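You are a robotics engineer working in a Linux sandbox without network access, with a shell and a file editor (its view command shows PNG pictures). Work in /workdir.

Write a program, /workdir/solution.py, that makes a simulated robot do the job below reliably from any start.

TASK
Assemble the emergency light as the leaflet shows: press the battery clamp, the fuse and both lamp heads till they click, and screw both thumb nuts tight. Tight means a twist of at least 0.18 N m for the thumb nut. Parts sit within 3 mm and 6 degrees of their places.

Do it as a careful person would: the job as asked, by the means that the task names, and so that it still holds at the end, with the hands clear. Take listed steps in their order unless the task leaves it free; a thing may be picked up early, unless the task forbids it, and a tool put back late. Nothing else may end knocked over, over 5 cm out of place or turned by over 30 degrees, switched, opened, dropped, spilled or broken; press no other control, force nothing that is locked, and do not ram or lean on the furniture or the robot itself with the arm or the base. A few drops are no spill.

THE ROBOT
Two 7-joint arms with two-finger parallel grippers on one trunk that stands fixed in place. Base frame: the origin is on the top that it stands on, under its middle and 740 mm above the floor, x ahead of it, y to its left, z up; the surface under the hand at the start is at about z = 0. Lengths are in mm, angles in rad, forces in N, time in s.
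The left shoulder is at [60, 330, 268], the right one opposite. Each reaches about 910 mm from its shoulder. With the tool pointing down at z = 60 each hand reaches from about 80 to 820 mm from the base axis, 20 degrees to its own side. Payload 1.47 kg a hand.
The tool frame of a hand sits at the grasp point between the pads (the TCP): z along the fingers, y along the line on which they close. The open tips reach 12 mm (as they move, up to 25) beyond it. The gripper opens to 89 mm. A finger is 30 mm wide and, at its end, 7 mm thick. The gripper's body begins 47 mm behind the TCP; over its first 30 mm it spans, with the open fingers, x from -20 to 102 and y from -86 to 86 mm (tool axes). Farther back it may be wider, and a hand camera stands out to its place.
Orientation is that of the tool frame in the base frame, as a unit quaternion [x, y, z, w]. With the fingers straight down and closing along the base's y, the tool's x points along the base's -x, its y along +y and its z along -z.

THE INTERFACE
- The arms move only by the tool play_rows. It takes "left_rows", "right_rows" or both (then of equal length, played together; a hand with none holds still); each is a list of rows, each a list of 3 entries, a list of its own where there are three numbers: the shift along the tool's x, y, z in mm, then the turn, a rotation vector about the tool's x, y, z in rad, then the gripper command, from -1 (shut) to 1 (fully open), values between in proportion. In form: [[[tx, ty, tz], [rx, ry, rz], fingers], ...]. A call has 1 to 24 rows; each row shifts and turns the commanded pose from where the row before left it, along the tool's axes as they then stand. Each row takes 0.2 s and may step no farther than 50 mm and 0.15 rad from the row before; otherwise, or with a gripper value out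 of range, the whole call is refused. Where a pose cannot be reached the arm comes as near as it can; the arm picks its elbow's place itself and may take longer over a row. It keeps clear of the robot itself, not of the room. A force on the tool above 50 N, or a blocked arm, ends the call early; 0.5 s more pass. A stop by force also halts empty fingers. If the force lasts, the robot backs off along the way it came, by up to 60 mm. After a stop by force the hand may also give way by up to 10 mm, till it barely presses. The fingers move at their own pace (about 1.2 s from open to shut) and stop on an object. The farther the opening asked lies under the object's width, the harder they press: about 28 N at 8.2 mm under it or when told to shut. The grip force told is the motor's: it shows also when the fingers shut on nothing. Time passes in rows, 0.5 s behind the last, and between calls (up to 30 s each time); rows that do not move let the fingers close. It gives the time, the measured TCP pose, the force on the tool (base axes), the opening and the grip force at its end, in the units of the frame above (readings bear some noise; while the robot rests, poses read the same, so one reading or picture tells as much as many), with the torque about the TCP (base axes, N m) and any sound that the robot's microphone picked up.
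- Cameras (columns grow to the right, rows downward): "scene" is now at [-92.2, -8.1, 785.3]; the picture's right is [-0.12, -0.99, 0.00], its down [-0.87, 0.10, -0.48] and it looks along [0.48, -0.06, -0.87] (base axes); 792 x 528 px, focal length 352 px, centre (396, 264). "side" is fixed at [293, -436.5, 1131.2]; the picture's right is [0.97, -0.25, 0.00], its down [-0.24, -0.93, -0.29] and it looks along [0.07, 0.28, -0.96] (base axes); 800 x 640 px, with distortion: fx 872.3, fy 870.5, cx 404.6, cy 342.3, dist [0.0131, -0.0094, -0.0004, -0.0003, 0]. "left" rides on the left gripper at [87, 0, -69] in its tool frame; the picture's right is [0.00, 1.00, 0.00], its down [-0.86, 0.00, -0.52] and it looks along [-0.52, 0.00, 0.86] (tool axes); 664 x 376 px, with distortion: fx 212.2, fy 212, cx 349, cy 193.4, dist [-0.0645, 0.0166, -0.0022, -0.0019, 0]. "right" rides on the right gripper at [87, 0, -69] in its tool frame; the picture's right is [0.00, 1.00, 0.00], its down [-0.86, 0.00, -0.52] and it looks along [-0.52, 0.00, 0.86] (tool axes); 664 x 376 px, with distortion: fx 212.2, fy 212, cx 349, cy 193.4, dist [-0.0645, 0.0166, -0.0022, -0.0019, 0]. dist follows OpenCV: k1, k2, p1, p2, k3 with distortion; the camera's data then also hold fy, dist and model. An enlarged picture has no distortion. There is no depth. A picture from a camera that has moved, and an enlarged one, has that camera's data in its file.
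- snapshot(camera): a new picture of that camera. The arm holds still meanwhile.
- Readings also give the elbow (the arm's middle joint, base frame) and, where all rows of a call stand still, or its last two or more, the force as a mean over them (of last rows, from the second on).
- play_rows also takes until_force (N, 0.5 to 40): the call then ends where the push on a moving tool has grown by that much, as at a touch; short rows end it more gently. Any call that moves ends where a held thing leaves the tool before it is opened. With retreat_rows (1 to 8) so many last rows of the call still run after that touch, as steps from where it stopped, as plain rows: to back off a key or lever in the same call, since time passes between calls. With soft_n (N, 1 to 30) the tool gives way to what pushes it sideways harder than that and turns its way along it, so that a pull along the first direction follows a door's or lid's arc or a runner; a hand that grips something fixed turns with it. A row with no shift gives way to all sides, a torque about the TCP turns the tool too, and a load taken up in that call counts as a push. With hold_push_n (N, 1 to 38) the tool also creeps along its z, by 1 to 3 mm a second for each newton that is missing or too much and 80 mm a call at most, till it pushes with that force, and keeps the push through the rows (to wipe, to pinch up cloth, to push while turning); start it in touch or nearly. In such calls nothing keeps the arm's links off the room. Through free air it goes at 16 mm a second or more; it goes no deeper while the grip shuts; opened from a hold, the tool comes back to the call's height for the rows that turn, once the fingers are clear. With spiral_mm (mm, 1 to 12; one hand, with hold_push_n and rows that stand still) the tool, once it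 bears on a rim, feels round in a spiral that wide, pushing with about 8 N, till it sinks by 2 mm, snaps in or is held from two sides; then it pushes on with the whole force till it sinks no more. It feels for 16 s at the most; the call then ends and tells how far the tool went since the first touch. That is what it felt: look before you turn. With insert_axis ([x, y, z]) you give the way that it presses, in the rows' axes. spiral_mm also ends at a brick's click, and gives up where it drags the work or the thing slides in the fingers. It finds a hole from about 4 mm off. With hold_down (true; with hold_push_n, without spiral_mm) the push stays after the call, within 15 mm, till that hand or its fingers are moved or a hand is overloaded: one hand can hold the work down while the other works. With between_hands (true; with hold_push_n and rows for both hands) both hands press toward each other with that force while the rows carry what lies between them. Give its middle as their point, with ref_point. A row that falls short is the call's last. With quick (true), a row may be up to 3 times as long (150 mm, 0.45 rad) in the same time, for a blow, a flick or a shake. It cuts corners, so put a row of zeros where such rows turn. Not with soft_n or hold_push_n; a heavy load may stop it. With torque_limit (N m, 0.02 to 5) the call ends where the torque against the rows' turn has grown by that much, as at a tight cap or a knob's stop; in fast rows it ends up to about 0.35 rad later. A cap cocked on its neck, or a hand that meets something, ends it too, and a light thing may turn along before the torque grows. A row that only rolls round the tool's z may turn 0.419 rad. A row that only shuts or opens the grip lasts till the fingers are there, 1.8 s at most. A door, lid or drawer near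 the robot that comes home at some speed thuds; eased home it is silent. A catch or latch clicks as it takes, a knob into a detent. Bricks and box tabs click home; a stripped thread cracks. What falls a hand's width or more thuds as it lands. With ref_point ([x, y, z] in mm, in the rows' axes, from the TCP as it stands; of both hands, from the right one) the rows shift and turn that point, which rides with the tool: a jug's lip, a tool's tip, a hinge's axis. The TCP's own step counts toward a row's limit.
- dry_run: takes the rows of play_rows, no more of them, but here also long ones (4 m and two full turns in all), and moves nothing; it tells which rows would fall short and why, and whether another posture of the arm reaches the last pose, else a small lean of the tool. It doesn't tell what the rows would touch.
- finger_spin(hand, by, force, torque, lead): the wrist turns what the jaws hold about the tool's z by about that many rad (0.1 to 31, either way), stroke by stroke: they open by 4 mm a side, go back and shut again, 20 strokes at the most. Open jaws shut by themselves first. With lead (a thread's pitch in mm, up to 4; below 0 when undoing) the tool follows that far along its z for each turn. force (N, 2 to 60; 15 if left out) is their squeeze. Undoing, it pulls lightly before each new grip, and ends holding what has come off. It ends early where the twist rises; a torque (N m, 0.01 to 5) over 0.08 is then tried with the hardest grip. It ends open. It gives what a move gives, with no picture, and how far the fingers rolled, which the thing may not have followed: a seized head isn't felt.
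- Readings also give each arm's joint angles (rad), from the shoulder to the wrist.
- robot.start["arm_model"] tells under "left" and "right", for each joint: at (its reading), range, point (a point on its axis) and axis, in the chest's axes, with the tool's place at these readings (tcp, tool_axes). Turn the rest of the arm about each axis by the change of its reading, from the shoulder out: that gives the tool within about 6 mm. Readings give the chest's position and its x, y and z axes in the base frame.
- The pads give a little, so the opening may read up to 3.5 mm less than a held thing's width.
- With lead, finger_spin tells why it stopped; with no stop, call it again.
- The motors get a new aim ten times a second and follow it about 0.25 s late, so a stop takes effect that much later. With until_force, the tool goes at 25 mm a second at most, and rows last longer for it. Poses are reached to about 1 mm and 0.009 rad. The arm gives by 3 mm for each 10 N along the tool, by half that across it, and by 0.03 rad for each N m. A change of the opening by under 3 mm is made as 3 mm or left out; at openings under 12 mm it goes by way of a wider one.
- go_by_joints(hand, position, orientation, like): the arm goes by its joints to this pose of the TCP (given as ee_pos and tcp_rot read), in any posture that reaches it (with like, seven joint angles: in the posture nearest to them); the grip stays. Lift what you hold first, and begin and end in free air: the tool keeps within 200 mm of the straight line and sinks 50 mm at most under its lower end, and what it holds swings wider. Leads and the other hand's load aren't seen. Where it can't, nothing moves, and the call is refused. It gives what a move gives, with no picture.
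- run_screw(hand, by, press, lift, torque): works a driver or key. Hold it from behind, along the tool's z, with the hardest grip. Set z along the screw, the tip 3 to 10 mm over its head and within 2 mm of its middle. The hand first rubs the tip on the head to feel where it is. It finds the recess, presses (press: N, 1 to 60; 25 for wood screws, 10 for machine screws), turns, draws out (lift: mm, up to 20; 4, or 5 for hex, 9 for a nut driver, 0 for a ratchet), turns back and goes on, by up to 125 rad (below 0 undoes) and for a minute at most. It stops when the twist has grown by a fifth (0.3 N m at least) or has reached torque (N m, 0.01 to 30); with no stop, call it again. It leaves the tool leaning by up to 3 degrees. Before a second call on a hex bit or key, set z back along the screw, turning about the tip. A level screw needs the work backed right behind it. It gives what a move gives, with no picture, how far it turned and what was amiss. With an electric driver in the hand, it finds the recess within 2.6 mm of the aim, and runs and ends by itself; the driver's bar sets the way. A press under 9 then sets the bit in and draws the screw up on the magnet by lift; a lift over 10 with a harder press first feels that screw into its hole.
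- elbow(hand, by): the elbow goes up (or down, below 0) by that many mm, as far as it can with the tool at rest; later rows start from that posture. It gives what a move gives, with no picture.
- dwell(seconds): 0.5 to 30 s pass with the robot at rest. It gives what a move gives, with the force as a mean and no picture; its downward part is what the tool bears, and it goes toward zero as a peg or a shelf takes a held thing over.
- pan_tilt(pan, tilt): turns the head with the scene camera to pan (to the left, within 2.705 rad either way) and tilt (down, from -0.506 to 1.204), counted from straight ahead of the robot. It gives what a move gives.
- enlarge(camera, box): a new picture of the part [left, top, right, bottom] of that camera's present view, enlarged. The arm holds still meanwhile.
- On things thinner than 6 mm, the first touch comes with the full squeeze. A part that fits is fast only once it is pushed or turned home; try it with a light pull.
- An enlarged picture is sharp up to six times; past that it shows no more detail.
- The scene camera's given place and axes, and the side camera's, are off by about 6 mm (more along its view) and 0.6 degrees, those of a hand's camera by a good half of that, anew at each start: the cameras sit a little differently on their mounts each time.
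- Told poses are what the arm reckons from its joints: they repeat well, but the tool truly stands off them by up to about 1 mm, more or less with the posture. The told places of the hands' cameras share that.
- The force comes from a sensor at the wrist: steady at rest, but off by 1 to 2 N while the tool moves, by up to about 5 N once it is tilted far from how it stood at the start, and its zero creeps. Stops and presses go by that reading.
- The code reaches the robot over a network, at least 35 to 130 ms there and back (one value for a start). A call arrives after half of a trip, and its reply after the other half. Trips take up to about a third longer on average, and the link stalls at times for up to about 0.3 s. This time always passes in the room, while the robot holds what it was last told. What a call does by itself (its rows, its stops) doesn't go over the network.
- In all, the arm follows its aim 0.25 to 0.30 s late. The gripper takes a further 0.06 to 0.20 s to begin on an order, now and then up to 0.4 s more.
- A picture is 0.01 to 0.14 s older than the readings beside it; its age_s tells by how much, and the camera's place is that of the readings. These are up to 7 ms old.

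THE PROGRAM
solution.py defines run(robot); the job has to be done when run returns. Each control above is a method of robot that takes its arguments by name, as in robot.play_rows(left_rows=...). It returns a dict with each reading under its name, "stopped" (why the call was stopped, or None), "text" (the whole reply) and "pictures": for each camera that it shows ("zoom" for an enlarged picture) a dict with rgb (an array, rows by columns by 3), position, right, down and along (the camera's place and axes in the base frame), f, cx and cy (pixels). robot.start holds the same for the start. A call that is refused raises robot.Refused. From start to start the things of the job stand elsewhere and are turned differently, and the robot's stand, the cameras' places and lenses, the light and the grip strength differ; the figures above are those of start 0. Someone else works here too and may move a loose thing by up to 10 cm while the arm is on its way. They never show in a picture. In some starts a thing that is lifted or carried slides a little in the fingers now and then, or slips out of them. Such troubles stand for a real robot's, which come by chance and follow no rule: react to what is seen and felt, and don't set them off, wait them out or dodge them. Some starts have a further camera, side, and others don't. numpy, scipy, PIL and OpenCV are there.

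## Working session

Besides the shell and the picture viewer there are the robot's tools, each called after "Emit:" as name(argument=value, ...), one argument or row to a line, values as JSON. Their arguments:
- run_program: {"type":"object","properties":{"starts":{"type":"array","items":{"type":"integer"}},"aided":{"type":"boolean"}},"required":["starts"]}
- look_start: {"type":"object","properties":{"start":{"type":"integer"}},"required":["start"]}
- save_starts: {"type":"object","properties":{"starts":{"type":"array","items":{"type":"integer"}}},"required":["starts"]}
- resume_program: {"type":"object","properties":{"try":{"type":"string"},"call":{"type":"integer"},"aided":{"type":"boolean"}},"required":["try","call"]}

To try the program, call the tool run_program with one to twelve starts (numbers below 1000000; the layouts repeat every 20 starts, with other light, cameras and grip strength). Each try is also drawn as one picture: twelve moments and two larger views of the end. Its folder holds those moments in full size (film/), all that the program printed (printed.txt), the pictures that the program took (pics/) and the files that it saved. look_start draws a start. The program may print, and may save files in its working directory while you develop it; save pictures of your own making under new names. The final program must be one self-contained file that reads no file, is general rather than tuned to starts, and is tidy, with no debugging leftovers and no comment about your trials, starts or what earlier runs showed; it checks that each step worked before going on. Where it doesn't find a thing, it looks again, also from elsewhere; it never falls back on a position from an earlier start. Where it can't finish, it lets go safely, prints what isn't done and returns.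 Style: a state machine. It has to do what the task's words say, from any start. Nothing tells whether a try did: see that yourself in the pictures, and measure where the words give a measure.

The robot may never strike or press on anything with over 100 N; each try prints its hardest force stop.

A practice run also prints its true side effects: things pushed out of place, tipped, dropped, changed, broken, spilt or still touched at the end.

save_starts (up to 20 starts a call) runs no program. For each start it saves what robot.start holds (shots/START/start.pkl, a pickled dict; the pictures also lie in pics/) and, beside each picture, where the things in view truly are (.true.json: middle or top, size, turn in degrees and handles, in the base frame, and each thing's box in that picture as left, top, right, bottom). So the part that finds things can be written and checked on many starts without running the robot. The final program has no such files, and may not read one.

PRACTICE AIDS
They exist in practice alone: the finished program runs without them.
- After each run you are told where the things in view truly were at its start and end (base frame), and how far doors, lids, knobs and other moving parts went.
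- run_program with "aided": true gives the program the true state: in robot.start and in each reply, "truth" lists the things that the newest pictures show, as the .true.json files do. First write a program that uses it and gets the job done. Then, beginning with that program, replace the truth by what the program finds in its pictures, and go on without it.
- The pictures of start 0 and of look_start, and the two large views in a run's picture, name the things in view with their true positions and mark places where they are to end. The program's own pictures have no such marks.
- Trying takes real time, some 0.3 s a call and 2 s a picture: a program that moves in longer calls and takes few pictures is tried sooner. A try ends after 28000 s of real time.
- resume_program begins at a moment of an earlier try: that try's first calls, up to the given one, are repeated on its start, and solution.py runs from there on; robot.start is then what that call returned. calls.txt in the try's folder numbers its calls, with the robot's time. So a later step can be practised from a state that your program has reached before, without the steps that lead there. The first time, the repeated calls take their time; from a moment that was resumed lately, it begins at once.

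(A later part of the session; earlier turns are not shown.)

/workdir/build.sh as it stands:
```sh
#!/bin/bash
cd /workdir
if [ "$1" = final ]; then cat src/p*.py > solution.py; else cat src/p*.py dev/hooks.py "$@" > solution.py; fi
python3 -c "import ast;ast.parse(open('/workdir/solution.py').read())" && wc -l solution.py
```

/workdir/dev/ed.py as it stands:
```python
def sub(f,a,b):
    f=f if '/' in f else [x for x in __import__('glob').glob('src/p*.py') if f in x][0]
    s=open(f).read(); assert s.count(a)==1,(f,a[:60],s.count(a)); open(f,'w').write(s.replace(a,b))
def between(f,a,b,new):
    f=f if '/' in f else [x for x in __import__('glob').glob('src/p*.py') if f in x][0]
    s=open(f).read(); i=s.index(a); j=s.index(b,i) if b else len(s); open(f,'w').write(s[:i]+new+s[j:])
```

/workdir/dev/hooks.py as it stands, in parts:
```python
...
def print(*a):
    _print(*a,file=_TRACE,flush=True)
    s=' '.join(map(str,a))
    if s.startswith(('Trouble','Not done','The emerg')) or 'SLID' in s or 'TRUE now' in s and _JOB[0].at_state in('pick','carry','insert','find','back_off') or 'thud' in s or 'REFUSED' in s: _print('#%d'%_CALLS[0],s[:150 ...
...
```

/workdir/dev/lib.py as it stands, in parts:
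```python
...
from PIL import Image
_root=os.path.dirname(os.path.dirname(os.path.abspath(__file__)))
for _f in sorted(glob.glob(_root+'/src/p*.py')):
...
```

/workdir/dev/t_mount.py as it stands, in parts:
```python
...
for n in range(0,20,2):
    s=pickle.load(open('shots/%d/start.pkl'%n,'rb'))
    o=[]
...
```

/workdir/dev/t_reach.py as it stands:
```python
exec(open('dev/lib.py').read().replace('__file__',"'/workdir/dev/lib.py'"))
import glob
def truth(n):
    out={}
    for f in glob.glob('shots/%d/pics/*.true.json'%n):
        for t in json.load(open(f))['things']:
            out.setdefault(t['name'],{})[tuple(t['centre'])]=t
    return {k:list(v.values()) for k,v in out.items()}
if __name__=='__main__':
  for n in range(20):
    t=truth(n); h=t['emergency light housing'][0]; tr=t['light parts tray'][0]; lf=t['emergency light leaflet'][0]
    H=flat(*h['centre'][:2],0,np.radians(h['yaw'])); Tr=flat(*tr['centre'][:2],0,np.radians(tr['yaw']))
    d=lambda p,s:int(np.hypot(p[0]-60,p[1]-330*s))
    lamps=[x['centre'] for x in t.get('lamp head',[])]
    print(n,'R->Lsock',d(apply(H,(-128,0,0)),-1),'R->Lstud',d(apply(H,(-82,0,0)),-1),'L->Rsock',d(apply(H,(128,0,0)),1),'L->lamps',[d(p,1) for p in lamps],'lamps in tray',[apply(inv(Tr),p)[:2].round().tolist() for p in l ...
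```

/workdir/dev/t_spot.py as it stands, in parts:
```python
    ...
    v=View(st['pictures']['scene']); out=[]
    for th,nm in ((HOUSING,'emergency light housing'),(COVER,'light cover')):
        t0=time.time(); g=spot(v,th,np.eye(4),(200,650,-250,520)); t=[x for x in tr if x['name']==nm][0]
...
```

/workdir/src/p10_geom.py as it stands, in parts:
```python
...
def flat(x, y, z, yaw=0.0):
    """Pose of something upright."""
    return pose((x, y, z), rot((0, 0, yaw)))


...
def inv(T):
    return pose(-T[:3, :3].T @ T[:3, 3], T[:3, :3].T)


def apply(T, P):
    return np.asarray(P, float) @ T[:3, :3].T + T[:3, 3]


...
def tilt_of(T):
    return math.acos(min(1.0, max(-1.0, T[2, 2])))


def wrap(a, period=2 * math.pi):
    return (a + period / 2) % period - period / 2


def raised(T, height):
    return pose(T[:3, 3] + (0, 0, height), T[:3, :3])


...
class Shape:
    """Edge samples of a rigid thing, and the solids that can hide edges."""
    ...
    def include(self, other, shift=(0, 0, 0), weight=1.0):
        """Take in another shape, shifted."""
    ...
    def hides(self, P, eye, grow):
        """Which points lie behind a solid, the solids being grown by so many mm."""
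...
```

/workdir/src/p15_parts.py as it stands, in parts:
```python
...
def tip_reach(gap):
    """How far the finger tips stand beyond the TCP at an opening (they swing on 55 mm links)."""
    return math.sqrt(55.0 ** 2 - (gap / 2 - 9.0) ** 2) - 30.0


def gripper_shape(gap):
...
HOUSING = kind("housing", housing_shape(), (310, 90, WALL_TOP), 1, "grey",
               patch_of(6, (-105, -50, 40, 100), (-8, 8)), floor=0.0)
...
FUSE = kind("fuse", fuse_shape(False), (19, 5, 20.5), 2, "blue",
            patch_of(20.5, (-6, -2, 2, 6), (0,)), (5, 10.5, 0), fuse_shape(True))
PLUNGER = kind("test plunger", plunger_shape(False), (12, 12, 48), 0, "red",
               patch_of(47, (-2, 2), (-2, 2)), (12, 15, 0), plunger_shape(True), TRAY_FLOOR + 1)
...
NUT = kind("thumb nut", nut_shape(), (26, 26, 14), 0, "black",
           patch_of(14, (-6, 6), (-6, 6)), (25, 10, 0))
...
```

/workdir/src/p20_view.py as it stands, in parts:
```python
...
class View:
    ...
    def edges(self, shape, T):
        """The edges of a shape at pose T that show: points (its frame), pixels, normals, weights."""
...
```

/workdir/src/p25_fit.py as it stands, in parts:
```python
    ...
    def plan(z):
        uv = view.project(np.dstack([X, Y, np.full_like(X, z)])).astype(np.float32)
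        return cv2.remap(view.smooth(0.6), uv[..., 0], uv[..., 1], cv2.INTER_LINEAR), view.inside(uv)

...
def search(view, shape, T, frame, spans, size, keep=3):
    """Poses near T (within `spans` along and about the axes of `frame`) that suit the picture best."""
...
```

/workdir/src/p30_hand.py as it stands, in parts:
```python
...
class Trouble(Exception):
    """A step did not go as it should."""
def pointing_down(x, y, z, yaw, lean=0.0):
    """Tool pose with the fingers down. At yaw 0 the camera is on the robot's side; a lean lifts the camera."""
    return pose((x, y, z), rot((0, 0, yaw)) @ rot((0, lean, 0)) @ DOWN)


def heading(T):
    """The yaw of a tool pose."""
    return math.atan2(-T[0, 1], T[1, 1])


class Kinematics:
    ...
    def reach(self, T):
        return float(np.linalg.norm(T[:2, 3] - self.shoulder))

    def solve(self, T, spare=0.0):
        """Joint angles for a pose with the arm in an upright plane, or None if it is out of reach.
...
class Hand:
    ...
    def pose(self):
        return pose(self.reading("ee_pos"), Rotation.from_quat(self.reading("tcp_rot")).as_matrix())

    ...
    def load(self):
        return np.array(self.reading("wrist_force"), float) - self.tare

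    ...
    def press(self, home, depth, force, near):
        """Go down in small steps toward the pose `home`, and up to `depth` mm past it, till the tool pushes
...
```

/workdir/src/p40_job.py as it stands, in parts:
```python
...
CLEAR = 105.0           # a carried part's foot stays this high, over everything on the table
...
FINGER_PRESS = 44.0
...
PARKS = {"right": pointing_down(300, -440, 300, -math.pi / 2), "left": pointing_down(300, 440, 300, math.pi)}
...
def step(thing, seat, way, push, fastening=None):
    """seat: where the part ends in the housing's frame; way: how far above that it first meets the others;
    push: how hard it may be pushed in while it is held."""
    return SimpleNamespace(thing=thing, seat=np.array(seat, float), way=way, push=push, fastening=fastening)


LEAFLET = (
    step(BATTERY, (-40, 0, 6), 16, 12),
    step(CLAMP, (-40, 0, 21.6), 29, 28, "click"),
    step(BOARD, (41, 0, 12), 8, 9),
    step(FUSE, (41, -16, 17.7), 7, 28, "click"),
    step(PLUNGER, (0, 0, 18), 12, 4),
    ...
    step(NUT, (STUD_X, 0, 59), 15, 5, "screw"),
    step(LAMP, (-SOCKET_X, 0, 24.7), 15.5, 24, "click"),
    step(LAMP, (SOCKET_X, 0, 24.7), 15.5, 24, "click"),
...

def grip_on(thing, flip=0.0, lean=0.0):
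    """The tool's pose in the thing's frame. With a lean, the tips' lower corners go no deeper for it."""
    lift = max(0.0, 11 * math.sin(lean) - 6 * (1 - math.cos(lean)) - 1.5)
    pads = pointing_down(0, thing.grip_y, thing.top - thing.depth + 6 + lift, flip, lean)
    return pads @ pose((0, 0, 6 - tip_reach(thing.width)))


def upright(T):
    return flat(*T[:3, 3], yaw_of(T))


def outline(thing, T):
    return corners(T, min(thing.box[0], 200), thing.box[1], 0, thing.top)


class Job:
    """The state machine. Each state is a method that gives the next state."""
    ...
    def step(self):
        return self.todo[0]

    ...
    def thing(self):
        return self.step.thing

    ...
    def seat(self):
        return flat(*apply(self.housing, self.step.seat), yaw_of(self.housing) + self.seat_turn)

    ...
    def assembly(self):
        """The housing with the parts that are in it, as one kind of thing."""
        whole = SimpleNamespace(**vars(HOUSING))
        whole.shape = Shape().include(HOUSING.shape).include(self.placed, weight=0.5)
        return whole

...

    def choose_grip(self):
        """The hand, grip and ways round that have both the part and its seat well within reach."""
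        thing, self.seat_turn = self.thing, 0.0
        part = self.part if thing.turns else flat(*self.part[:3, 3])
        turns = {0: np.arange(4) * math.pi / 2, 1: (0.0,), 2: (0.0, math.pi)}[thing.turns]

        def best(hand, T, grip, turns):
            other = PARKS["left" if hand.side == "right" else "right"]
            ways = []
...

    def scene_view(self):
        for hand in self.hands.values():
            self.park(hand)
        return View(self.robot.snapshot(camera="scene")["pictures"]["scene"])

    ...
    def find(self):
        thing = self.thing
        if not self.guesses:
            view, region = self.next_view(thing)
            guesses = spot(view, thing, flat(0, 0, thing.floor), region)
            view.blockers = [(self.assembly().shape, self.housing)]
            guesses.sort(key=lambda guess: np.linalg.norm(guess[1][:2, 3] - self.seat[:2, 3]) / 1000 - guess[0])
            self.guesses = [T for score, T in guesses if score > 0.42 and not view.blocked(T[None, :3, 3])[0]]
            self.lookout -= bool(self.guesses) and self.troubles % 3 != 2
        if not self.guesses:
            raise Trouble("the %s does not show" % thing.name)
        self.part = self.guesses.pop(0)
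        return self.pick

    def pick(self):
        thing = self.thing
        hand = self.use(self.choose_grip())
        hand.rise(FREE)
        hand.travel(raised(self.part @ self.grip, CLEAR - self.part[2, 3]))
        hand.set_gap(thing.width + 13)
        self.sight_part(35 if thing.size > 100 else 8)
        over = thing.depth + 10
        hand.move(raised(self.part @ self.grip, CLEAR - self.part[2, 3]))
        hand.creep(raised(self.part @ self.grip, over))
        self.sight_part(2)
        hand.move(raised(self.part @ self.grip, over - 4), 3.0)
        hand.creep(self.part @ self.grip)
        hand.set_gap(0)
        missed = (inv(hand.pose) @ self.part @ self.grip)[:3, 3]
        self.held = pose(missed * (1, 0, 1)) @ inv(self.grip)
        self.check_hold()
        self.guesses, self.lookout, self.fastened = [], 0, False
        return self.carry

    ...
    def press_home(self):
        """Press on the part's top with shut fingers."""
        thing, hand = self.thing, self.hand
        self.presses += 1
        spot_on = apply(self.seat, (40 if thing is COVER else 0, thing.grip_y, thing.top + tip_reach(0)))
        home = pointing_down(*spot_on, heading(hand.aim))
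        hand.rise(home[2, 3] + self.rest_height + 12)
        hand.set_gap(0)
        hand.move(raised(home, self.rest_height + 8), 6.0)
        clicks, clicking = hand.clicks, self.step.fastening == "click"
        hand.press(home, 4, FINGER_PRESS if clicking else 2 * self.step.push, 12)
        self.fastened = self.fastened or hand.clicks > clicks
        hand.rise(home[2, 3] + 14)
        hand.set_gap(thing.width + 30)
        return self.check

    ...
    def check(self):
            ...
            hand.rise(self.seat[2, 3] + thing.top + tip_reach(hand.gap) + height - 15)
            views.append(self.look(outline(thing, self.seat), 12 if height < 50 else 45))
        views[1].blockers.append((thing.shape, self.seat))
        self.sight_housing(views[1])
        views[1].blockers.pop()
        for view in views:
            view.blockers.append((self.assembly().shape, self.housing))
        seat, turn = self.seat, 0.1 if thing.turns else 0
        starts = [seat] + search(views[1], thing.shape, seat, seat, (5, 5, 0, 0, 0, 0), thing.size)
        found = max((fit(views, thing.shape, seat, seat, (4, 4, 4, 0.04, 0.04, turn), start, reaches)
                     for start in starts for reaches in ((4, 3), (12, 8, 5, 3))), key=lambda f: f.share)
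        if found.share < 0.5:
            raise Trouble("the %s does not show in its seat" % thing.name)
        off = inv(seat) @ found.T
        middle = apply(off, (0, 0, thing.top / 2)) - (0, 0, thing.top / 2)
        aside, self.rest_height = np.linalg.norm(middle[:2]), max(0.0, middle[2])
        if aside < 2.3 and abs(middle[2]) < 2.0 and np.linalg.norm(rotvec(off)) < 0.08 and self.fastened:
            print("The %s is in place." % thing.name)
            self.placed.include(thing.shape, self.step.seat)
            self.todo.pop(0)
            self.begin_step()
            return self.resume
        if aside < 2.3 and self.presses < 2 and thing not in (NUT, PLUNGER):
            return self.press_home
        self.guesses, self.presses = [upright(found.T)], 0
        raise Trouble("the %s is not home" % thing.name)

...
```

View /workdir/tmp/s.jpg

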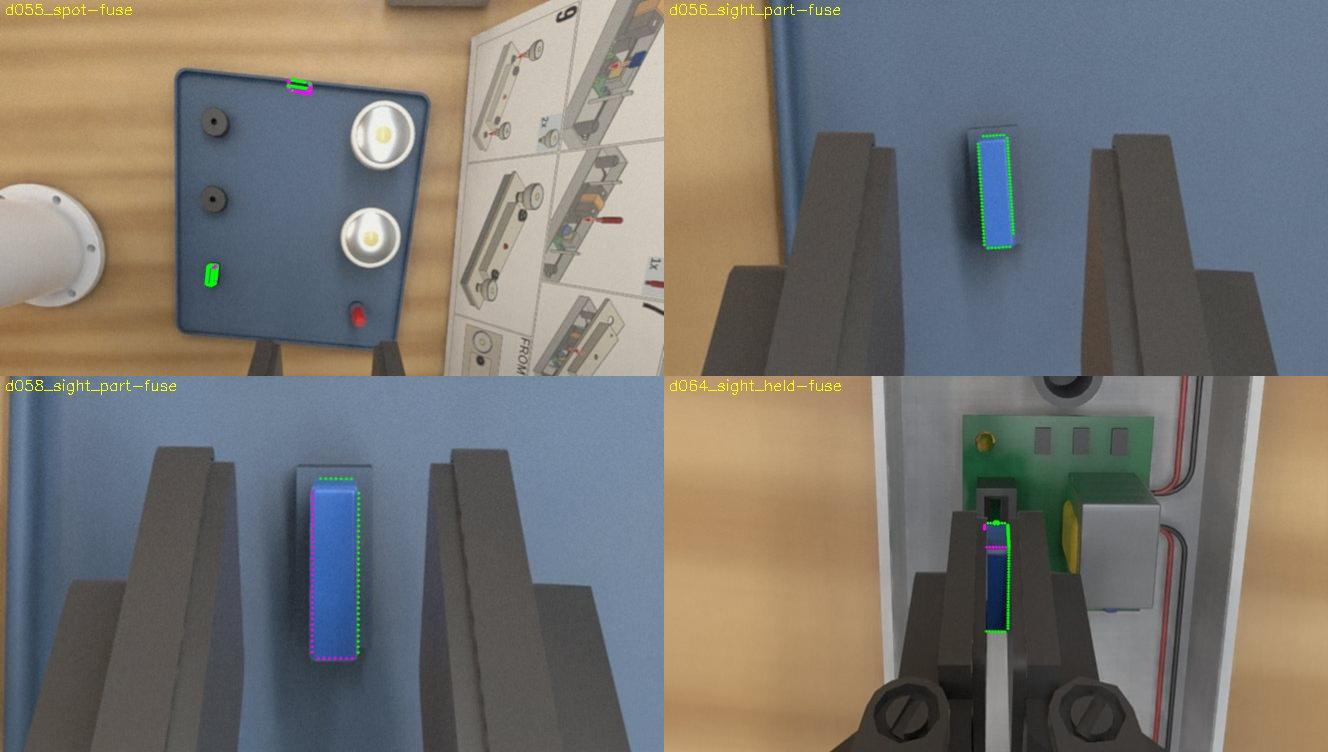

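```bash
cd /workdir && cat > tmp/e.py <<'E'
exec(open('dev/ed.py').read())
sub('job','29, 28, "click"','29, 34, "click"')
sub('job','7, 28, "click"','7, 36, "click"')
s=open('src/p40_job.py').read().replace('15.5, 24, "click"','15.5, 34, "click"'); open('src/p40_job.py','w').write(s)
between('job','def grip_on','def upright','''def grip_on(thing, flip=0.0, lean=0.0):
    """The tool's pose in the thing's frame. With a lean, the tips' lower corners go no deeper for it."""
    lift = 14 * math.sin(lean)
    tips = flat(0, thing.grip_y, thing.top - thing.depth + lift, flip) @ pointing_down(-0.7 * lift, 0, 0, 0, lean)
    return tips @ pose((0, 0, -tip_reach(thing.width)))


def fouls(tool, gap, points):
    """Whether a gripper that comes straight down to this pose would meet any of the points."""
    back = inv(tool)
    return gripper_shape(gap).hides(apply(back, points), apply(back, tool[:3, 3] - (0, 0, 5000)), 0.0).any()


''')
sub('job','''            guesses.sort(key=lambda guess: np.linalg.norm(guess[1][:2, 3] - self.seat[:2, 3]) / 1000 - guess[0])
''','''            alike = sum(left.thing is thing for left in self.todo)
            if guesses[alike - 1][0] > guesses[0][0] - 0.15:
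                guesses[:alike] = sorted(guesses[:alike], key=lambda g: np.linalg.norm((g[1] - self.seat)[:2, 3]))
''')
sub('job','''        over = thing.depth + 10
''','''        over, self.guesses = thing.depth + 10, []
''')
sub('job','''        self.guesses, self.lookout, self.fastened = [], 0, False
''','''        self.lookout, self.fastened = 0, False
''')
sub('job','''search(views[1], thing.shape, seat, seat, (5, 5, 0, 0, 0, 0), thing.size)''','''search(views[1], thing.shape, seat, seat, (5, 5, 4, 0, 0, 0), thing.size)''')
sub('job','''        if aside < 2.3 and abs(middle[2]) < 2.0 and''','''        if aside < 2.3 and -3.0 < middle[2] < 2.0 and''')
sub('job','''        if aside < 2.3 and self.presses < 2 and thing not in (NUT, PLUNGER):''','''        if aside < 2.3 and middle[2] > 1.0 and self.presses < 2 and thing not in (NUT, PLUNGER):''')
sub('job','''        hand.press(home, 4, FINGER_PRESS if clicking else 2 * self.step.push, 12)
        self.fastened = self.fastened or hand.clicks > clicks
''','''        short = hand.press(home, 1.5, FINGER_PRESS if clicking else 2 * self.step.push, 12)
        self.fastened = self.fastened or hand.clicks > clicks or short < 0
''')
E
python3 tmp/e.py; cat > tmp/t.py <<'E'
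exec(open('dev/lib.py').read().replace('__file__',"'/workdir/dev/lib.py'"))
np.set_printoptions(suppress=True,precision=1)
for lean in LEANS:
    g=grip_on(FUSE,0,lean); t=tip_reach(5)
    print(lean,'tcp',g[:3,3],'corners15',apply(g,[(15,0,t),(-15,0,t)]).tolist().__repr__()[:0],apply(g,[(15,0,t),(-15,0,t)]).round(1).tolist(),apply(g,[(-12,0,t)]).round(1).tolist())
placed=Shape()
for st in LEAFLET:
    sh=Shape().include(HOUSING.shape).include(placed); P=sh.edges(np.array([0,0,5000.]))[0]
    th=st.thing; out=[]
    for lean in (LEANS if th in (FUSE,NUT,PLUNGER) else (0,)):
      for turn in (np.arange(4)*np.pi/2 if th.turns==0 else (0,np.pi)):
        tool=flat(*st.seat,turn)@grip_on(th,0,lean)
        out.append((lean,round(turn,1),[int(fouls(tool,g,P)) for g in (th.width,max(12.5,th.width+9))]))
    print(th.name,[o for o in out if any(o[2])])
    placed.include(th.shape,st.seat)
E
python3 tmp/t.py; for r in runs/008*; do echo $r; grep -E 'heard' $r/trace.txt | grep -o 'p\[.*' | cut -c1-90 | head -0; grep -B1 heard $r/trace.txt | grep -oE 'F\[[^]]*\]' | tr '\n' ' '; echo; done
```

```text
0.0 tcp [ 0.   0.  34.6] corners15  [[-15.0, 0.0, 10.0], [15.0, 0.0, 10.0]] [[12.0, 0.0, 10.0]]
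0.3 tcp [ 4.4  0.  37.7] corners15  [[-17.2, 0.0, 18.6], [11.4, 0.0, 9.7]] [[8.6, 0.0, 10.6]]
0.45 tcp [ 6.4  0.  38.3] corners15  [[-17.8, 0.0, 22.6], [9.2, 0.0, 9.6]] [[6.5, 0.0, 10.9]]
0.6 tcp [ 8.4  0.  38.2] corners15  [[-17.9, 0.0, 26.4], [6.8, 0.0, 9.4]] [[4.4, 0.0, 11.1]]
battery []
battery clamp []
charger board []
fuse [(0.0, 0, [0, 1]), (0.0, 3.1, [0, 1]), (0.3, 0, [0, 1]), (0.3, 3.1, [0, 1]), (0.45, 0, [0, 1]), (0.45, 3.1, [0, 1]), (0.6, 0, [1, 1]), (0.6, 3.1, [0, 1])]
test plunger []
cover []
thumb nut []
thumb nut []
lamp head [(0, np.float64(1.6), [0, 1]), (0, np.float64(4.7), [0, 1])]
lamp head [(0, np.float64(1.6), [0, 1]), (0, np.float64(4.7), [0, 1])]
runs/008_start0
F[0.0, -1.0, 23.5] F[1.5, 0.5, 24.1] 
runs/008_start2
F[0.2, 0.2, 13.3] F[4.6, 4.4, 12.8] F[-0.1, -0.7, 27.4] F[1.0, 0.5, 24.0] F[0.4, -0.5, 19.7] F[1.5, 0.2, 19.4] F[1.3, -0.3, 14.7] F[2.0, -0.4, 15.9] 
runs/008_start3
F[0.0, -0.4, 20.6] F[1.1, 0.0, 21.9] F[-0.2, -0.7, 27.8] F[0.5, 1.5, 23.3] F[-0.7, -0.3, 22.2] F[0.7, -0.5, 22.1] F[-0.6, 0.2, 17.4] F[0.5, 0.9, 17.4] 
runs/008_start4
F[-0.5, -0.3, 20.2] F[0.8, 1.6, 21.0] F[-2.0, -1.8, 20.9] F[-0.9, -0.7, 19.1] F[0.4, 0.4, 19.2] F[-1.5, 0.8, 22.1] F[0.8, 1.5, 14.1] F[2.6, 1.0, 15.0] 
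runs/008_start5
F[0.4, 0.2, 22.1] F[3.5, 3.1, 22.4] F[0.2, -1.0, 27.5] F[1.5, 0.7, 23.9] F[0.4, 0.8, 13.4] F[0.8, 1.0, 14.8] F[0.2, 0.1, 23.4] F[0.5, 0.2, 25.4] 
runs/008_start7
F[-0.9, -1.2, 20.9] F[1.5, 0.3, 21.2] F[-3.1, -0.3, 25.4] F[0.2, 1.3, 20.6] F[-1.7, -2.1, 26.0] F[-1.7, -1.0, 27.6] F[1.3, -0.8, 16.3] F[2.0, -0.1, 18.7] 
runs/008_start8
F[-0.3, 0.2, 15.5] F[-0.9, 0.0, 17.9] F[-1.7, -1.9, 19.8] F[0.4, 1.1, 17.1] F[-0.7, 0.8, 29.1] F[-0.2, -0.9, 29.5] F[-2.1, -1.1, 25.1] F[-1.6, -1.0, 26.9] 
runs/008_start9
F[0.1, 0.2, 18.1] F[-0.2, 0.4, 19.8] F[-1.6, -1.2, 21.0] F[0.1, -0.3, 19.3] F[-0.6, 0.7, 17.7] F[0.8, -0.8, 18.3] F[-1.0, -0.3, 26.4] F[-0.3, 0.1, 28.1] 
```

```bash
cd /workdir && cat > tmp/e.py <<'E'
exec(open('dev/ed.py').read())
sub('job','(0, 0, 5000)), 0.0).any()','(0, 0, 5000)), 2.0).any()')
between('job','    def choose_grip','    def scene_view','''    def easiest(self, hand, T, grip, turns):
        """Cost and turn of the easiest way to hold a part at T, turned by one of `turns`."""
        other = PARKS["left" if hand.side == "right" else "right"]
        standing = apply(self.housing, self.assembly().shape.edges(np.array([0, 0, 5000.0]))[0])
        ways = []
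        for turn in turns:
            tool = T @ flat(0, 0, 0, turn) @ grip
            cost = 0.3 * abs(wrap(heading(tool) + 2.0)) + max(0.0, hand.arm.reach(tool) - 600) / 50
            if hand.arm.reach(tool) < 725 and np.linalg.norm(tool[:2, 3] - other[:2, 3]) > 220:
                ways.append((cost + 5 * fouls(tool, self.thing.width, standing), turn, tool))
        for cost, turn, tool in sorted(ways, key=lambda way: way[0]):
            if all(hand.arm.solve(raised(tool, up), 1) is not None for up in (0, CLEAR - T[2, 3])):
                return cost, turn
        return math.inf, 0.0

    def choose_grip(self):
        """The hand, grip and ways round that have both the part and its seat well within reach."""
        thing, self.seat_turn = self.thing, 0.0
        part = self.part if thing.turns else flat(*self.part[:3, 3])
        turns = {0: np.arange(4) * math.pi / 2, 1: (0.0,), 2: (0.0, math.pi)}[thing.turns]
        flips = (0.0, math.pi) if thing.turns == 1 else (0.0,)
        for lean in LEANS:
            plans = []
            for hand, flip in itertools.product(self.hands.values(), flips):
                grip = grip_on(thing, flip, lean)
                pick = self.easiest(hand, part, grip, turns)
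                place = self.easiest(hand, self.seat, grip, turns if thing.turns else turns[::2])
                plans.append((pick[0] + place[0] + 0.5 * (hand.side == "left"), hand, grip, pick[1], place[1]))
            cost, hand, self.grip, turn, self.seat_turn = min(plans, key=lambda plan: plan[0])
            if cost < math.inf:
                self.part = part @ flat(0, 0, 0, turn)
                return hand
        raise Trouble("no hand reaches both the %s and its seat" % thing.name)

''')
E
python3 tmp/e.py; python3 tmp/t.py | tail -10; cat > dev/t_plan.py <<'E'
exec(open('dev/t_reach.py').read().split("if __name__")[0])
class R:
    class Refused(Exception): pass
names={'battery':'backup battery','battery clamp':'battery clamp','charger board':'charger board','fuse':'blade fuse','test plunger':'test plunger','cover':'light cover','thumb nut':'thumb nut','lamp head':'lamp head'}
for n in range(20):
    r=R(); r.start=pickle.load(open('shots/%d/start.pkl'%n,'rb')); t=truth(n); j=Job(r); h=t['emergency light housing'][0]
    j.housing=flat(*h['centre'][:2],0,np.radians(h['yaw'])); out=[]
    while j.todo:
        th=j.thing; c=t.get(names[th.name],[])
        if c:
            c.sort(key=lambda x:np.linalg.norm(np.array(x['centre'][:2])-j.seat[:2,3])); x=c.pop(0)
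            j.part=flat(*x['centre'][:2],th.floor,np.radians(x['yaw']))
            try:
                hand=j.choose_grip(); lean=np.pi-tilt_of(j.grip); tool=j.seat@j.grip
                f=fouls(tool,th.width,apply(j.housing,j.assembly().shape.edges(np.array([0,0,5000.]))[0]))
                out.append('%s:%s%s%s'%(th.name.split()[-1][:4],hand.side[0],'/%.2f,%.0f'%(lean,j.seat_turn) if lean>.01 else '','!' if f else ''))
            except Trouble: out.append(th.name+':NONE')
        j.placed.include(th.shape,j.step.seat); j.todo.pop(0)
    print(n,' '.join(out))
E
python3 dev/t_plan.py
```

```text
battery []
battery clamp []
charger board []
fuse [(0.0, 0, [0, 1]), (0.0, 3.1, [0, 1]), (0.3, 0, [0, 1]), (0.3, 3.1, [0, 1]), (0.45, 0, [1, 1]), (0.45, 3.1, [0, 1]), (0.6, 0, [1, 1]), (0.6, 3.1, [0, 1])]
test plunger [(0.0, np.float64(0.0), [1, 1]), (0.0, np.float64(1.6), [1, 1]), (0.0, np.float64(3.1), [1, 1]), (0.0, np.float64(4.7), [1, 1]), (0.3, np.float64(1.6), [1, 1]), (0.3, np.float64(4.7), [1, 1]), (0.45, np.float64(1.6), [1, 1]), (0.45, np.float64(4.7), [1, 1]), (0.6, np.float64(1.6), [0, 1]), (0.6, np.float64(4.7), [0, 1])]
cover []
thumb nut []
thumb nut []
lamp head [(0, np.float64(1.6), [1, 1]), (0, np.float64(4.7), [1, 1])]
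lamp head [(0, np.float64(1.6), [1, 1]), (0, np.float64(4.7), [1, 1])]
0 batt:r clam:r boar:r fuse:r/0.60,0! plun:r! cove:l nut:l nut:r/0.45,0 head:r head:r
1 batt:r clam:r boar:r fuse:r/0.30,0 plun:r! cove:l nut:r nut:r head:r head:r
2 batt:r clam:r boar:r fuse:r plun:r! cove:l nut:l nut:r head:r head:r
3 batt:r clam:r boar:r fuse:r/0.30,0 plun:r! cove:l nut:l nut:r head:l head:r
4 batt:r clam:r boar:r fuse:r/0.30,0 plun:r! cove:l nut:l nut:r head:l head:r
5 batt:r clam:r boar:r fuse:r/0.30,0 plun:r! cove:l nut:l nut:r head:l head:r
6 batt:r clam:r boar:r fuse:r plun:r! cove:l nut:l nut:r head:l head:r
7 batt:r clam:r boar:r fuse:r plun:r! cove:l nut:r nut:r/0.30,0 head:r head:r
8 batt:r clam:r boar:r fuse:r plun:r! cove:l nut:l nut:r head:l head:r
9 batt:r clam:r boar:r fuse:r plun:r! cove:l nut:l nut:r head:l head:r
10 batt:r clam:r boar:r fuse:r plun:r! cove:l nut:l nut:r head:r head:r
11 batt:r clam:r boar:r fuse:r plun:r! cove:l nut:l nut:r head:l head:r
12 batt:r clam:r boar:r fuse:r/0.60,0! plun:r! cove:l nut:l nut:r/0.30,0 head:r head:r
13 batt:r clam:r boar:r fuse:r plun:r! cove:l nut:l nut:r head:l head:r
14 batt:r clam:r boar:r fuse:r/0.30,0 plun:r! cove:l nut:l nut:r head:l head:r
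15 batt:r clam:r boar:r fuse:r plun:r! cove:l nut:r/0.30,0 nut:r/0.30,0 head:r head:r
16 batt:r clam:r boar:r fuse:r/0.45,3 plun:r! cove:l nut:l nut:r/0.45,0 head:r head:r
17 batt:r clam:r boar:r fuse:r/0.30,0 plun:r! cove:l nut:l nut:r head:l head:r
18 batt:r clam:r boar:r fuse:r plun:r! cove:l nut:l nut:r head:l head:r
19 batt:r clam:r boar:r fuse:r plun:r! cove:l nut:l nut:r head:l head:r
```

```bash
cd /workdir && cat > tmp/t2.py <<'E'
exec(open('dev/t_plan.py').read().split("for n in range")[0])
np.set_printoptions(suppress=True,precision=2,linewidth=160)
for n in (0,12,16):
    r=R(); r.start=pickle.load(open('shots/%d/start.pkl'%n,'rb')); t=truth(n); j=Job(r); h=t['emergency light housing'][0]
    j.housing=flat(*h['centre'][:2],0,np.radians(h['yaw'])); j.todo=j.todo[3:]; x=t['blade fuse'][0]; print(n,h['centre'],h['yaw'],x['centre'],x['yaw'])
    part=flat(*x['centre'][:2],4,np.radians(x['yaw'])); a=j.hands['right'].arm
    if n==0: print(a.range.T)
    for lean in (0.3,0.45,0.5,0.6):
        g=grip_on(FUSE,0,lean)
        for nm,T in (('pick',part),('seat',j.seat)):
            for turn in (0,np.pi):
                tool=T@flat(0,0,0,turn)@g
                print('  ',lean,nm,round(turn),[a.solve(raised(tool,u),0) for u in (0,CLEAR-T[2,3])])
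E
python3 tmp/t2.py
```

```text
0 [453.0, 46.0, 37.0] -90.0 [238.0, -355.0, 14.0] -95.0
[[-3.05 -2.02 -3.05 -0.05 -3.05 -1.66 -3.05]
 [ 3.05  2.06  3.05  3.16  3.05  3.11  3.05]]
   0.3 pick 0 [None, array([-0.5 , -0.99,  0.  ,  3.02,  0.29,  1.25, -2.1 ])]
   0.3 pick 3 [None, array([ 0.24, -1.04, -0.  ,  3.05, -0.3 ,  1.25,  2.01])]
   0.3 seat 0 [array([ 0.68,  0.3 , -0.  ,  2.26,  0.56,  0.45, -1.39]), array([ 0.65,  0.11, -0.  ,  2.23,  0.4 ,  0.65, -1.22])]
   0.3 seat 3 [array([ 0.81,  0.51,  0.  ,  1.85, -0.24,  1.02,  2.54]), array([ 0.82,  0.38,  0.  ,  1.78, -0.22,  1.22,  2.49])]
   0.45 pick 0 [array([-0.56, -0.46, -0.  ,  3.1 ,  0.57,  0.8 , -2.5 ]), array([-0.65, -0.86, -0.  ,  2.98,  0.39,  1.3 , -2.3 ])]
   0.45 pick 3 [array([ 0.29, -0.5 , -0.  ,  3.13, -0.61,  0.79,  2.44]), array([ 0.4 , -0.92,  0.  ,  3.01, -0.41,  1.3 ,  2.22])]
   0.45 seat 0 [array([ 0.66,  0.29, -0.  ,  2.29,  0.94,  0.44, -1.75]), array([ 0.62,  0.08, -0.  ,  2.29,  0.67,  0.6 , -1.48])]
   0.45 seat 3 [array([ 0.86,  0.61,  0.  ,  1.7 , -0.31,  1.2 ,  2.6 ]), array([ 0.87,  0.48,  0.  ,  1.63, -0.29,  1.39,  2.54])]
   0.5 pick 0 [array([-0.6 , -0.4 , -0.  ,  3.07,  0.6 ,  0.84, -2.57]), array([-0.7 , -0.81, -0.  ,  2.96,  0.42,  1.32, -2.35])]
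   0.5 pick 3 [array([ 0.34, -0.45,  0.  ,  3.11, -0.64,  0.82,  2.52]), array([ 0.45, -0.87,  0.  ,  2.99, -0.44,  1.32,  2.28])]
   0.5 seat 0 [array([ 0.65,  0.29, -0.  ,  2.29,  1.05,  0.46, -1.87]), array([ 0.61,  0.08, -0.  ,  2.31,  0.77,  0.6 , -1.58])]
   0.5 seat 3 [array([ 0.87,  0.64,  0.  ,  1.65, -0.33,  1.26,  2.61]), array([ 0.88,  0.52,  0.  ,  1.58, -0.31,  1.45,  2.55])]
   0.6 pick 0 [array([-0.69, -0.3 , -0.  ,  3.01,  0.63,  0.91, -2.69]), array([-0.78, -0.7 , -0.  ,  2.92,  0.46,  1.36, -2.46])]
   0.6 pick 3 [array([ 0.44, -0.34,  0.  ,  3.05, -0.68,  0.89,  2.65]), array([ 0.54, -0.77,  0.  ,  2.96, -0.49,  1.36,  2.4 ])]
   0.6 seat 0 [array([ 0.61,  0.29, -0.  ,  2.3 ,  1.25,  0.51, -2.08]), array([ 0.58,  0.07, -0.  ,  2.33,  0.97,  0.61, -1.77])]
   0.6 seat 3 [array([ 0.9 ,  0.72,  0.  ,  1.54, -0.37,  1.39,  2.63]), array([ 0.91,  0.6 ,  0.  ,  1.48, -0.36,  1.56,  2.57])]
12 [455.0, 43.0, 37.0] -78.0 [240.0, -345.0, 14.0] -92.0
   0.3 pick 0 [None, array([-0.45, -0.99,  0.  ,  3.02,  0.29,  1.25, -2.09])]
   0.3 pick 3 [None, array([ 0.29, -1.04, -0.  ,  3.04, -0.3 ,  1.25,  2.01])]
   0.3 seat 0 [array([ 0.63,  0.34, -0.  ,  2.19,  0.54,  0.55, -1.6 ]), array([ 0.61,  0.16, -0.  ,  2.15,  0.41,  0.76, -1.46])]
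   0.3 seat 3 [array([ 0.8 ,  0.49,  0.  ,  1.89, -0.3 ,  0.95,  2.37]), array([ 0.81,  0.35,  0.  ,  1.83, -0.27,  1.15,  2.31])]
   0.45 pick 0 [array([-0.5 , -0.45, -0.  ,  3.1 ,  0.57,  0.8 , -2.5 ]), array([-0.6 , -0.86, -0.  ,  2.98,  0.39,  1.3 , -2.29])]
   0.45 pick 3 [array([ 0.34, -0.5 , -0.  ,  3.13, -0.61,  0.79,  2.45]), array([ 0.45, -0.91,  0.  ,  3.01, -0.41,  1.3 ,  2.22])]
   0.45 seat 0 [array([ 0.59,  0.34, -0.  ,  2.2 ,  0.82,  0.59, -1.89]), array([ 0.56,  0.15, -0.  ,  2.19,  0.64,  0.75, -1.69])]
   0.45 seat 3 [array([ 0.86,  0.57,  0.  ,  1.78, -0.4 ,  1.12,  2.45]), array([ 0.87,  0.43,  0.  ,  1.72, -0.37,  1.3 ,  2.38])]
   0.5 pick 0 [array([-0.55, -0.4 , -0.  ,  3.07,  0.6 ,  0.83, -2.57]), array([-0.64, -0.81, -0.  ,  2.96,  0.42,  1.31, -2.35])]
   0.5 pick 3 [array([ 0.39, -0.44,  0.  ,  3.1 , -0.64,  0.82,  2.52]), array([ 0.5 , -0.87,  0.  ,  2.99, -0.44,  1.31,  2.28])]
   0.5 seat 0 [array([ 0.57,  0.34, -0.  ,  2.2 ,  0.9 ,  0.61, -1.97]), array([ 0.54,  0.15, -0.  ,  2.19,  0.72,  0.76, -1.76])]
   0.5 seat 3 [array([ 0.88,  0.6 ,  0.  ,  1.73, -0.42,  1.17,  2.47]), array([ 0.88,  0.46,  0.  ,  1.68, -0.39,  1.35,  2.4 ])]
   0.6 pick 0 [array([-0.63, -0.29, -0.  ,  3.01,  0.64,  0.9 , -2.69]), array([-0.72, -0.7 , -0.  ,  2.92,  0.46,  1.35, -2.46])]
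   0.6 pick 3 [array([ 0.49, -0.34,  0.  ,  3.04, -0.68,  0.89,  2.65]), array([ 0.59, -0.76,  0.  ,  2.96, -0.49,  1.35,  2.4 ])]
   0.6 seat 0 [array([ 0.53,  0.35, -0.  ,  2.2 ,  1.05,  0.67, -2.13]), array([ 0.5 ,  0.15, -0.  ,  2.21,  0.86,  0.79, -1.9 ])]
   0.6 seat 3 [array([ 0.91,  0.66,  0.  ,  1.65, -0.47,  1.28,  2.51]), array([ 0.92,  0.53,  0.  ,  1.6 , -0.45,  1.45,  2.43])]
16 [448.0, 42.0, 37.0] -87.0 [239.0, -356.0, 14.0] -90.0
   0.3 pick 0 [array([-0.48, -0.55,  0.1 ,  3.14,  0.5 ,  0.74, -2.37]), array([-0.49, -0.95,  0.  ,  3.  ,  0.28,  1.24, -2.17])]
   0.3 pick 3 [None, array([ 0.24, -1.08, -0.  ,  3.06, -0.31,  1.25,  1.92])]
   0.3 seat 0 [array([ 0.67,  0.29, -0.  ,  2.27,  0.57,  0.46, -1.45]), array([ 0.64,  0.1 , -0.  ,  2.24,  0.4 ,  0.67, -1.28])]
   0.3 seat 3 [array([ 0.81,  0.49,  0.  ,  1.89, -0.26,  0.99,  2.5 ]), array([ 0.82,  0.35,  0.  ,  1.82, -0.23,  1.19,  2.45])]
   0.45 pick 0 [array([-0.54, -0.42, -0.  ,  3.07,  0.54,  0.81, -2.55]), array([-0.63, -0.81, -0.  ,  2.95,  0.37,  1.3 , -2.36])]
   0.45 pick 3 [None, array([ 0.41, -0.97,  0.  ,  3.03, -0.43,  1.3 ,  2.15])]
   0.45 seat 0 [array([ 0.64,  0.29, -0.  ,  2.29,  0.92,  0.47, -1.8 ]), array([ 0.61,  0.08, -0.  ,  2.29,  0.67,  0.64, -1.54])]
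   0.45 seat 3 [array([ 0.86,  0.58,  0.  ,  1.75, -0.33,  1.17,  2.57]), array([ 0.87,  0.45,  0.  ,  1.68, -0.31,  1.36,  2.51])]
   0.5 pick 0 [array([-0.59, -0.36, -0.  ,  3.04,  0.56,  0.85, -2.61]), array([-0.67, -0.75, -0.  ,  2.93,  0.4 ,  1.32, -2.41])]
   0.5 pick 3 [array([ 0.35, -0.49, -0.  ,  3.14, -0.68,  0.81,  2.47]), array([ 0.47, -0.93,  0.  ,  3.02, -0.46,  1.32,  2.21])]
   0.5 seat 0 [array([ 0.63,  0.29, -0.  ,  2.3 ,  1.03,  0.49, -1.91]), array([ 0.59,  0.08, -0.  ,  2.3 ,  0.77,  0.64, -1.63])]
   0.5 seat 3 [array([ 0.88,  0.61,  0.  ,  1.7 , -0.35,  1.23,  2.58]), array([ 0.89,  0.48,  0.  ,  1.64, -0.33,  1.41,  2.52])]
   0.6 pick 0 [array([-0.67, -0.26, -0.  ,  2.97,  0.59,  0.92, -2.72]), array([-0.74, -0.65, -0.  ,  2.89,  0.44,  1.36, -2.51])]
   0.6 pick 3 [array([ 0.45, -0.38,  0.  ,  3.08, -0.73,  0.87,  2.62]), array([ 0.56, -0.83,  0.  ,  2.99, -0.51,  1.35,  2.34])]
   0.6 seat 0 [array([ 0.59,  0.29, -0.  ,  2.3 ,  1.21,  0.54, -2.1 ]), array([ 0.56,  0.07, -0.  ,  2.32,  0.94,  0.65, -1.81])]
   0.6 seat 3 [array([ 0.91,  0.68,  0.  ,  1.6 , -0.39,  1.35,  2.61]), array([ 0.91,  0.56,  0.  ,  1.54, -0.38,  1.52,  2.54])]
```

```bash
cd /workdir && cat > tmp/t2.py <<'E'
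exec(open('dev/t_plan.py').read().split("for n in range")[0])
np.set_printoptions(suppress=True,precision=2,linewidth=160)
for n in (0,):
    r=R(); r.start=pickle.load(open('shots/%d/start.pkl'%n,'rb')); t=truth(n); j=Job(r); h=t['emergency light housing'][0]
    j.housing=flat(*h['centre'][:2],0,np.radians(h['yaw']))
    for k in range(3): j.placed.include(j.thing.shape,j.step.seat); j.todo.pop(0)
    g=grip_on(FUSE,0,0.6); hand=j.hands['right']
    for turn in (0,np.pi):
        print(j.easiest(hand,j.seat,g,(turn,)))
        tool=j.seat@flat(0,0,0,turn)@g
        print([hand.arm.solve(raised(tool,u),1) for u in (0,CLEAR-17.7)], hand.arm.reach(tool), tool[:3,3])
        P=j.assembly().shape.edges(np.array([0,0,5000.]))[0]; W=apply(j.housing,P); back=inv(tool)
        for grow in (0,2):
            k=gripper_shape(5).hides(apply(back,W),apply(back,tool[:3,3]-(0,0,5000)),grow); print(grow,P[k][:6])
E
python3 tmp/t2.py
```

```text
(np.float64(5.128761101961531), 0)
[array([ 0.61,  0.29, -0.  ,  2.3 ,  1.25,  0.51, -2.08]), array([ 0.58,  0.07, -0.  ,  2.33,  0.97,  0.61, -1.77])] 498.67701232733924 [437.    -3.36  55.92]
0 [[81.9   2.9  68.12]
 [81.9   2.9  71.38]
 [81.9  -2.9  68.12]
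 [81.9  -2.9  71.38]
 [83.93  0.52 74.  ]
 [83.41  1.41 74.  ]]
2 [[81.9   2.9  64.88]
 [81.9   2.9  68.12]
 [81.9   2.9  71.38]
 [81.9  -2.9  64.88]
 [81.9  -2.9  68.12]
 [81.9  -2.9  71.38]]
(np.float64(0.8137166941154069), 3.141592653589793)
[array([ 0.9 ,  0.72,  0.  ,  1.54, -0.37,  1.39,  2.63]), array([ 0.91,  0.6 ,  0.  ,  1.48, -0.36,  1.56,  2.57])] 509.7886046677127 [437.    13.36  55.92]
0 []
2 []
```

```bash
cd /workdir && cat > tmp/e.py <<'E'
exec(open('dev/ed.py').read())
sub('job','''        part = self.part if thing.turns else flat(*self.part[:3, 3])
''','''        part, seat = self.part if thing.turns else flat(*self.part[:3, 3]), self.seat
''')
sub('job','self.easiest(hand, self.seat, grip,','self.easiest(hand, seat, grip,')
E
python3 tmp/e.py; python3 dev/t_plan.py | grep '/'; ./build.sh
```

```text
0 batt:r clam:r boar:r fuse:r/0.60,3 plun:r! cove:l nut:l nut:r/0.45,0 head:r head:r
1 batt:r clam:r boar:r fuse:r/0.30,0 plun:r! cove:l nut:r nut:r head:r head:r
3 batt:r clam:r boar:r fuse:r/0.30,0 plun:r! cove:l nut:l nut:r head:l head:r
4 batt:r clam:r boar:r fuse:r/0.30,0 plun:r! cove:l nut:l nut:r head:l head:r
5 batt:r clam:r boar:r fuse:r/0.30,0 plun:r! cove:l nut:l nut:r head:l head:r
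7 batt:r clam:r boar:r fuse:r plun:r! cove:l nut:r nut:r/0.30,0 head:r head:r
12 batt:r clam:r boar:r fuse:r/0.60,3 plun:r! cove:l nut:l nut:r/0.30,0 head:r head:r
14 batt:r clam:r boar:r fuse:r/0.30,0 plun:r! cove:l nut:l nut:r head:l head:r
15 batt:r clam:r boar:r fuse:r plun:r! cove:l nut:r/0.30,0 nut:r/0.30,0 head:r head:r
16 batt:r clam:r boar:r fuse:r/0.45,3 plun:r! cove:l nut:l nut:r/0.45,0 head:r head:r
17 batt:r clam:r boar:r fuse:r/0.30,0 plun:r! cove:l nut:l nut:r head:l head:r
1440 solution.py
```

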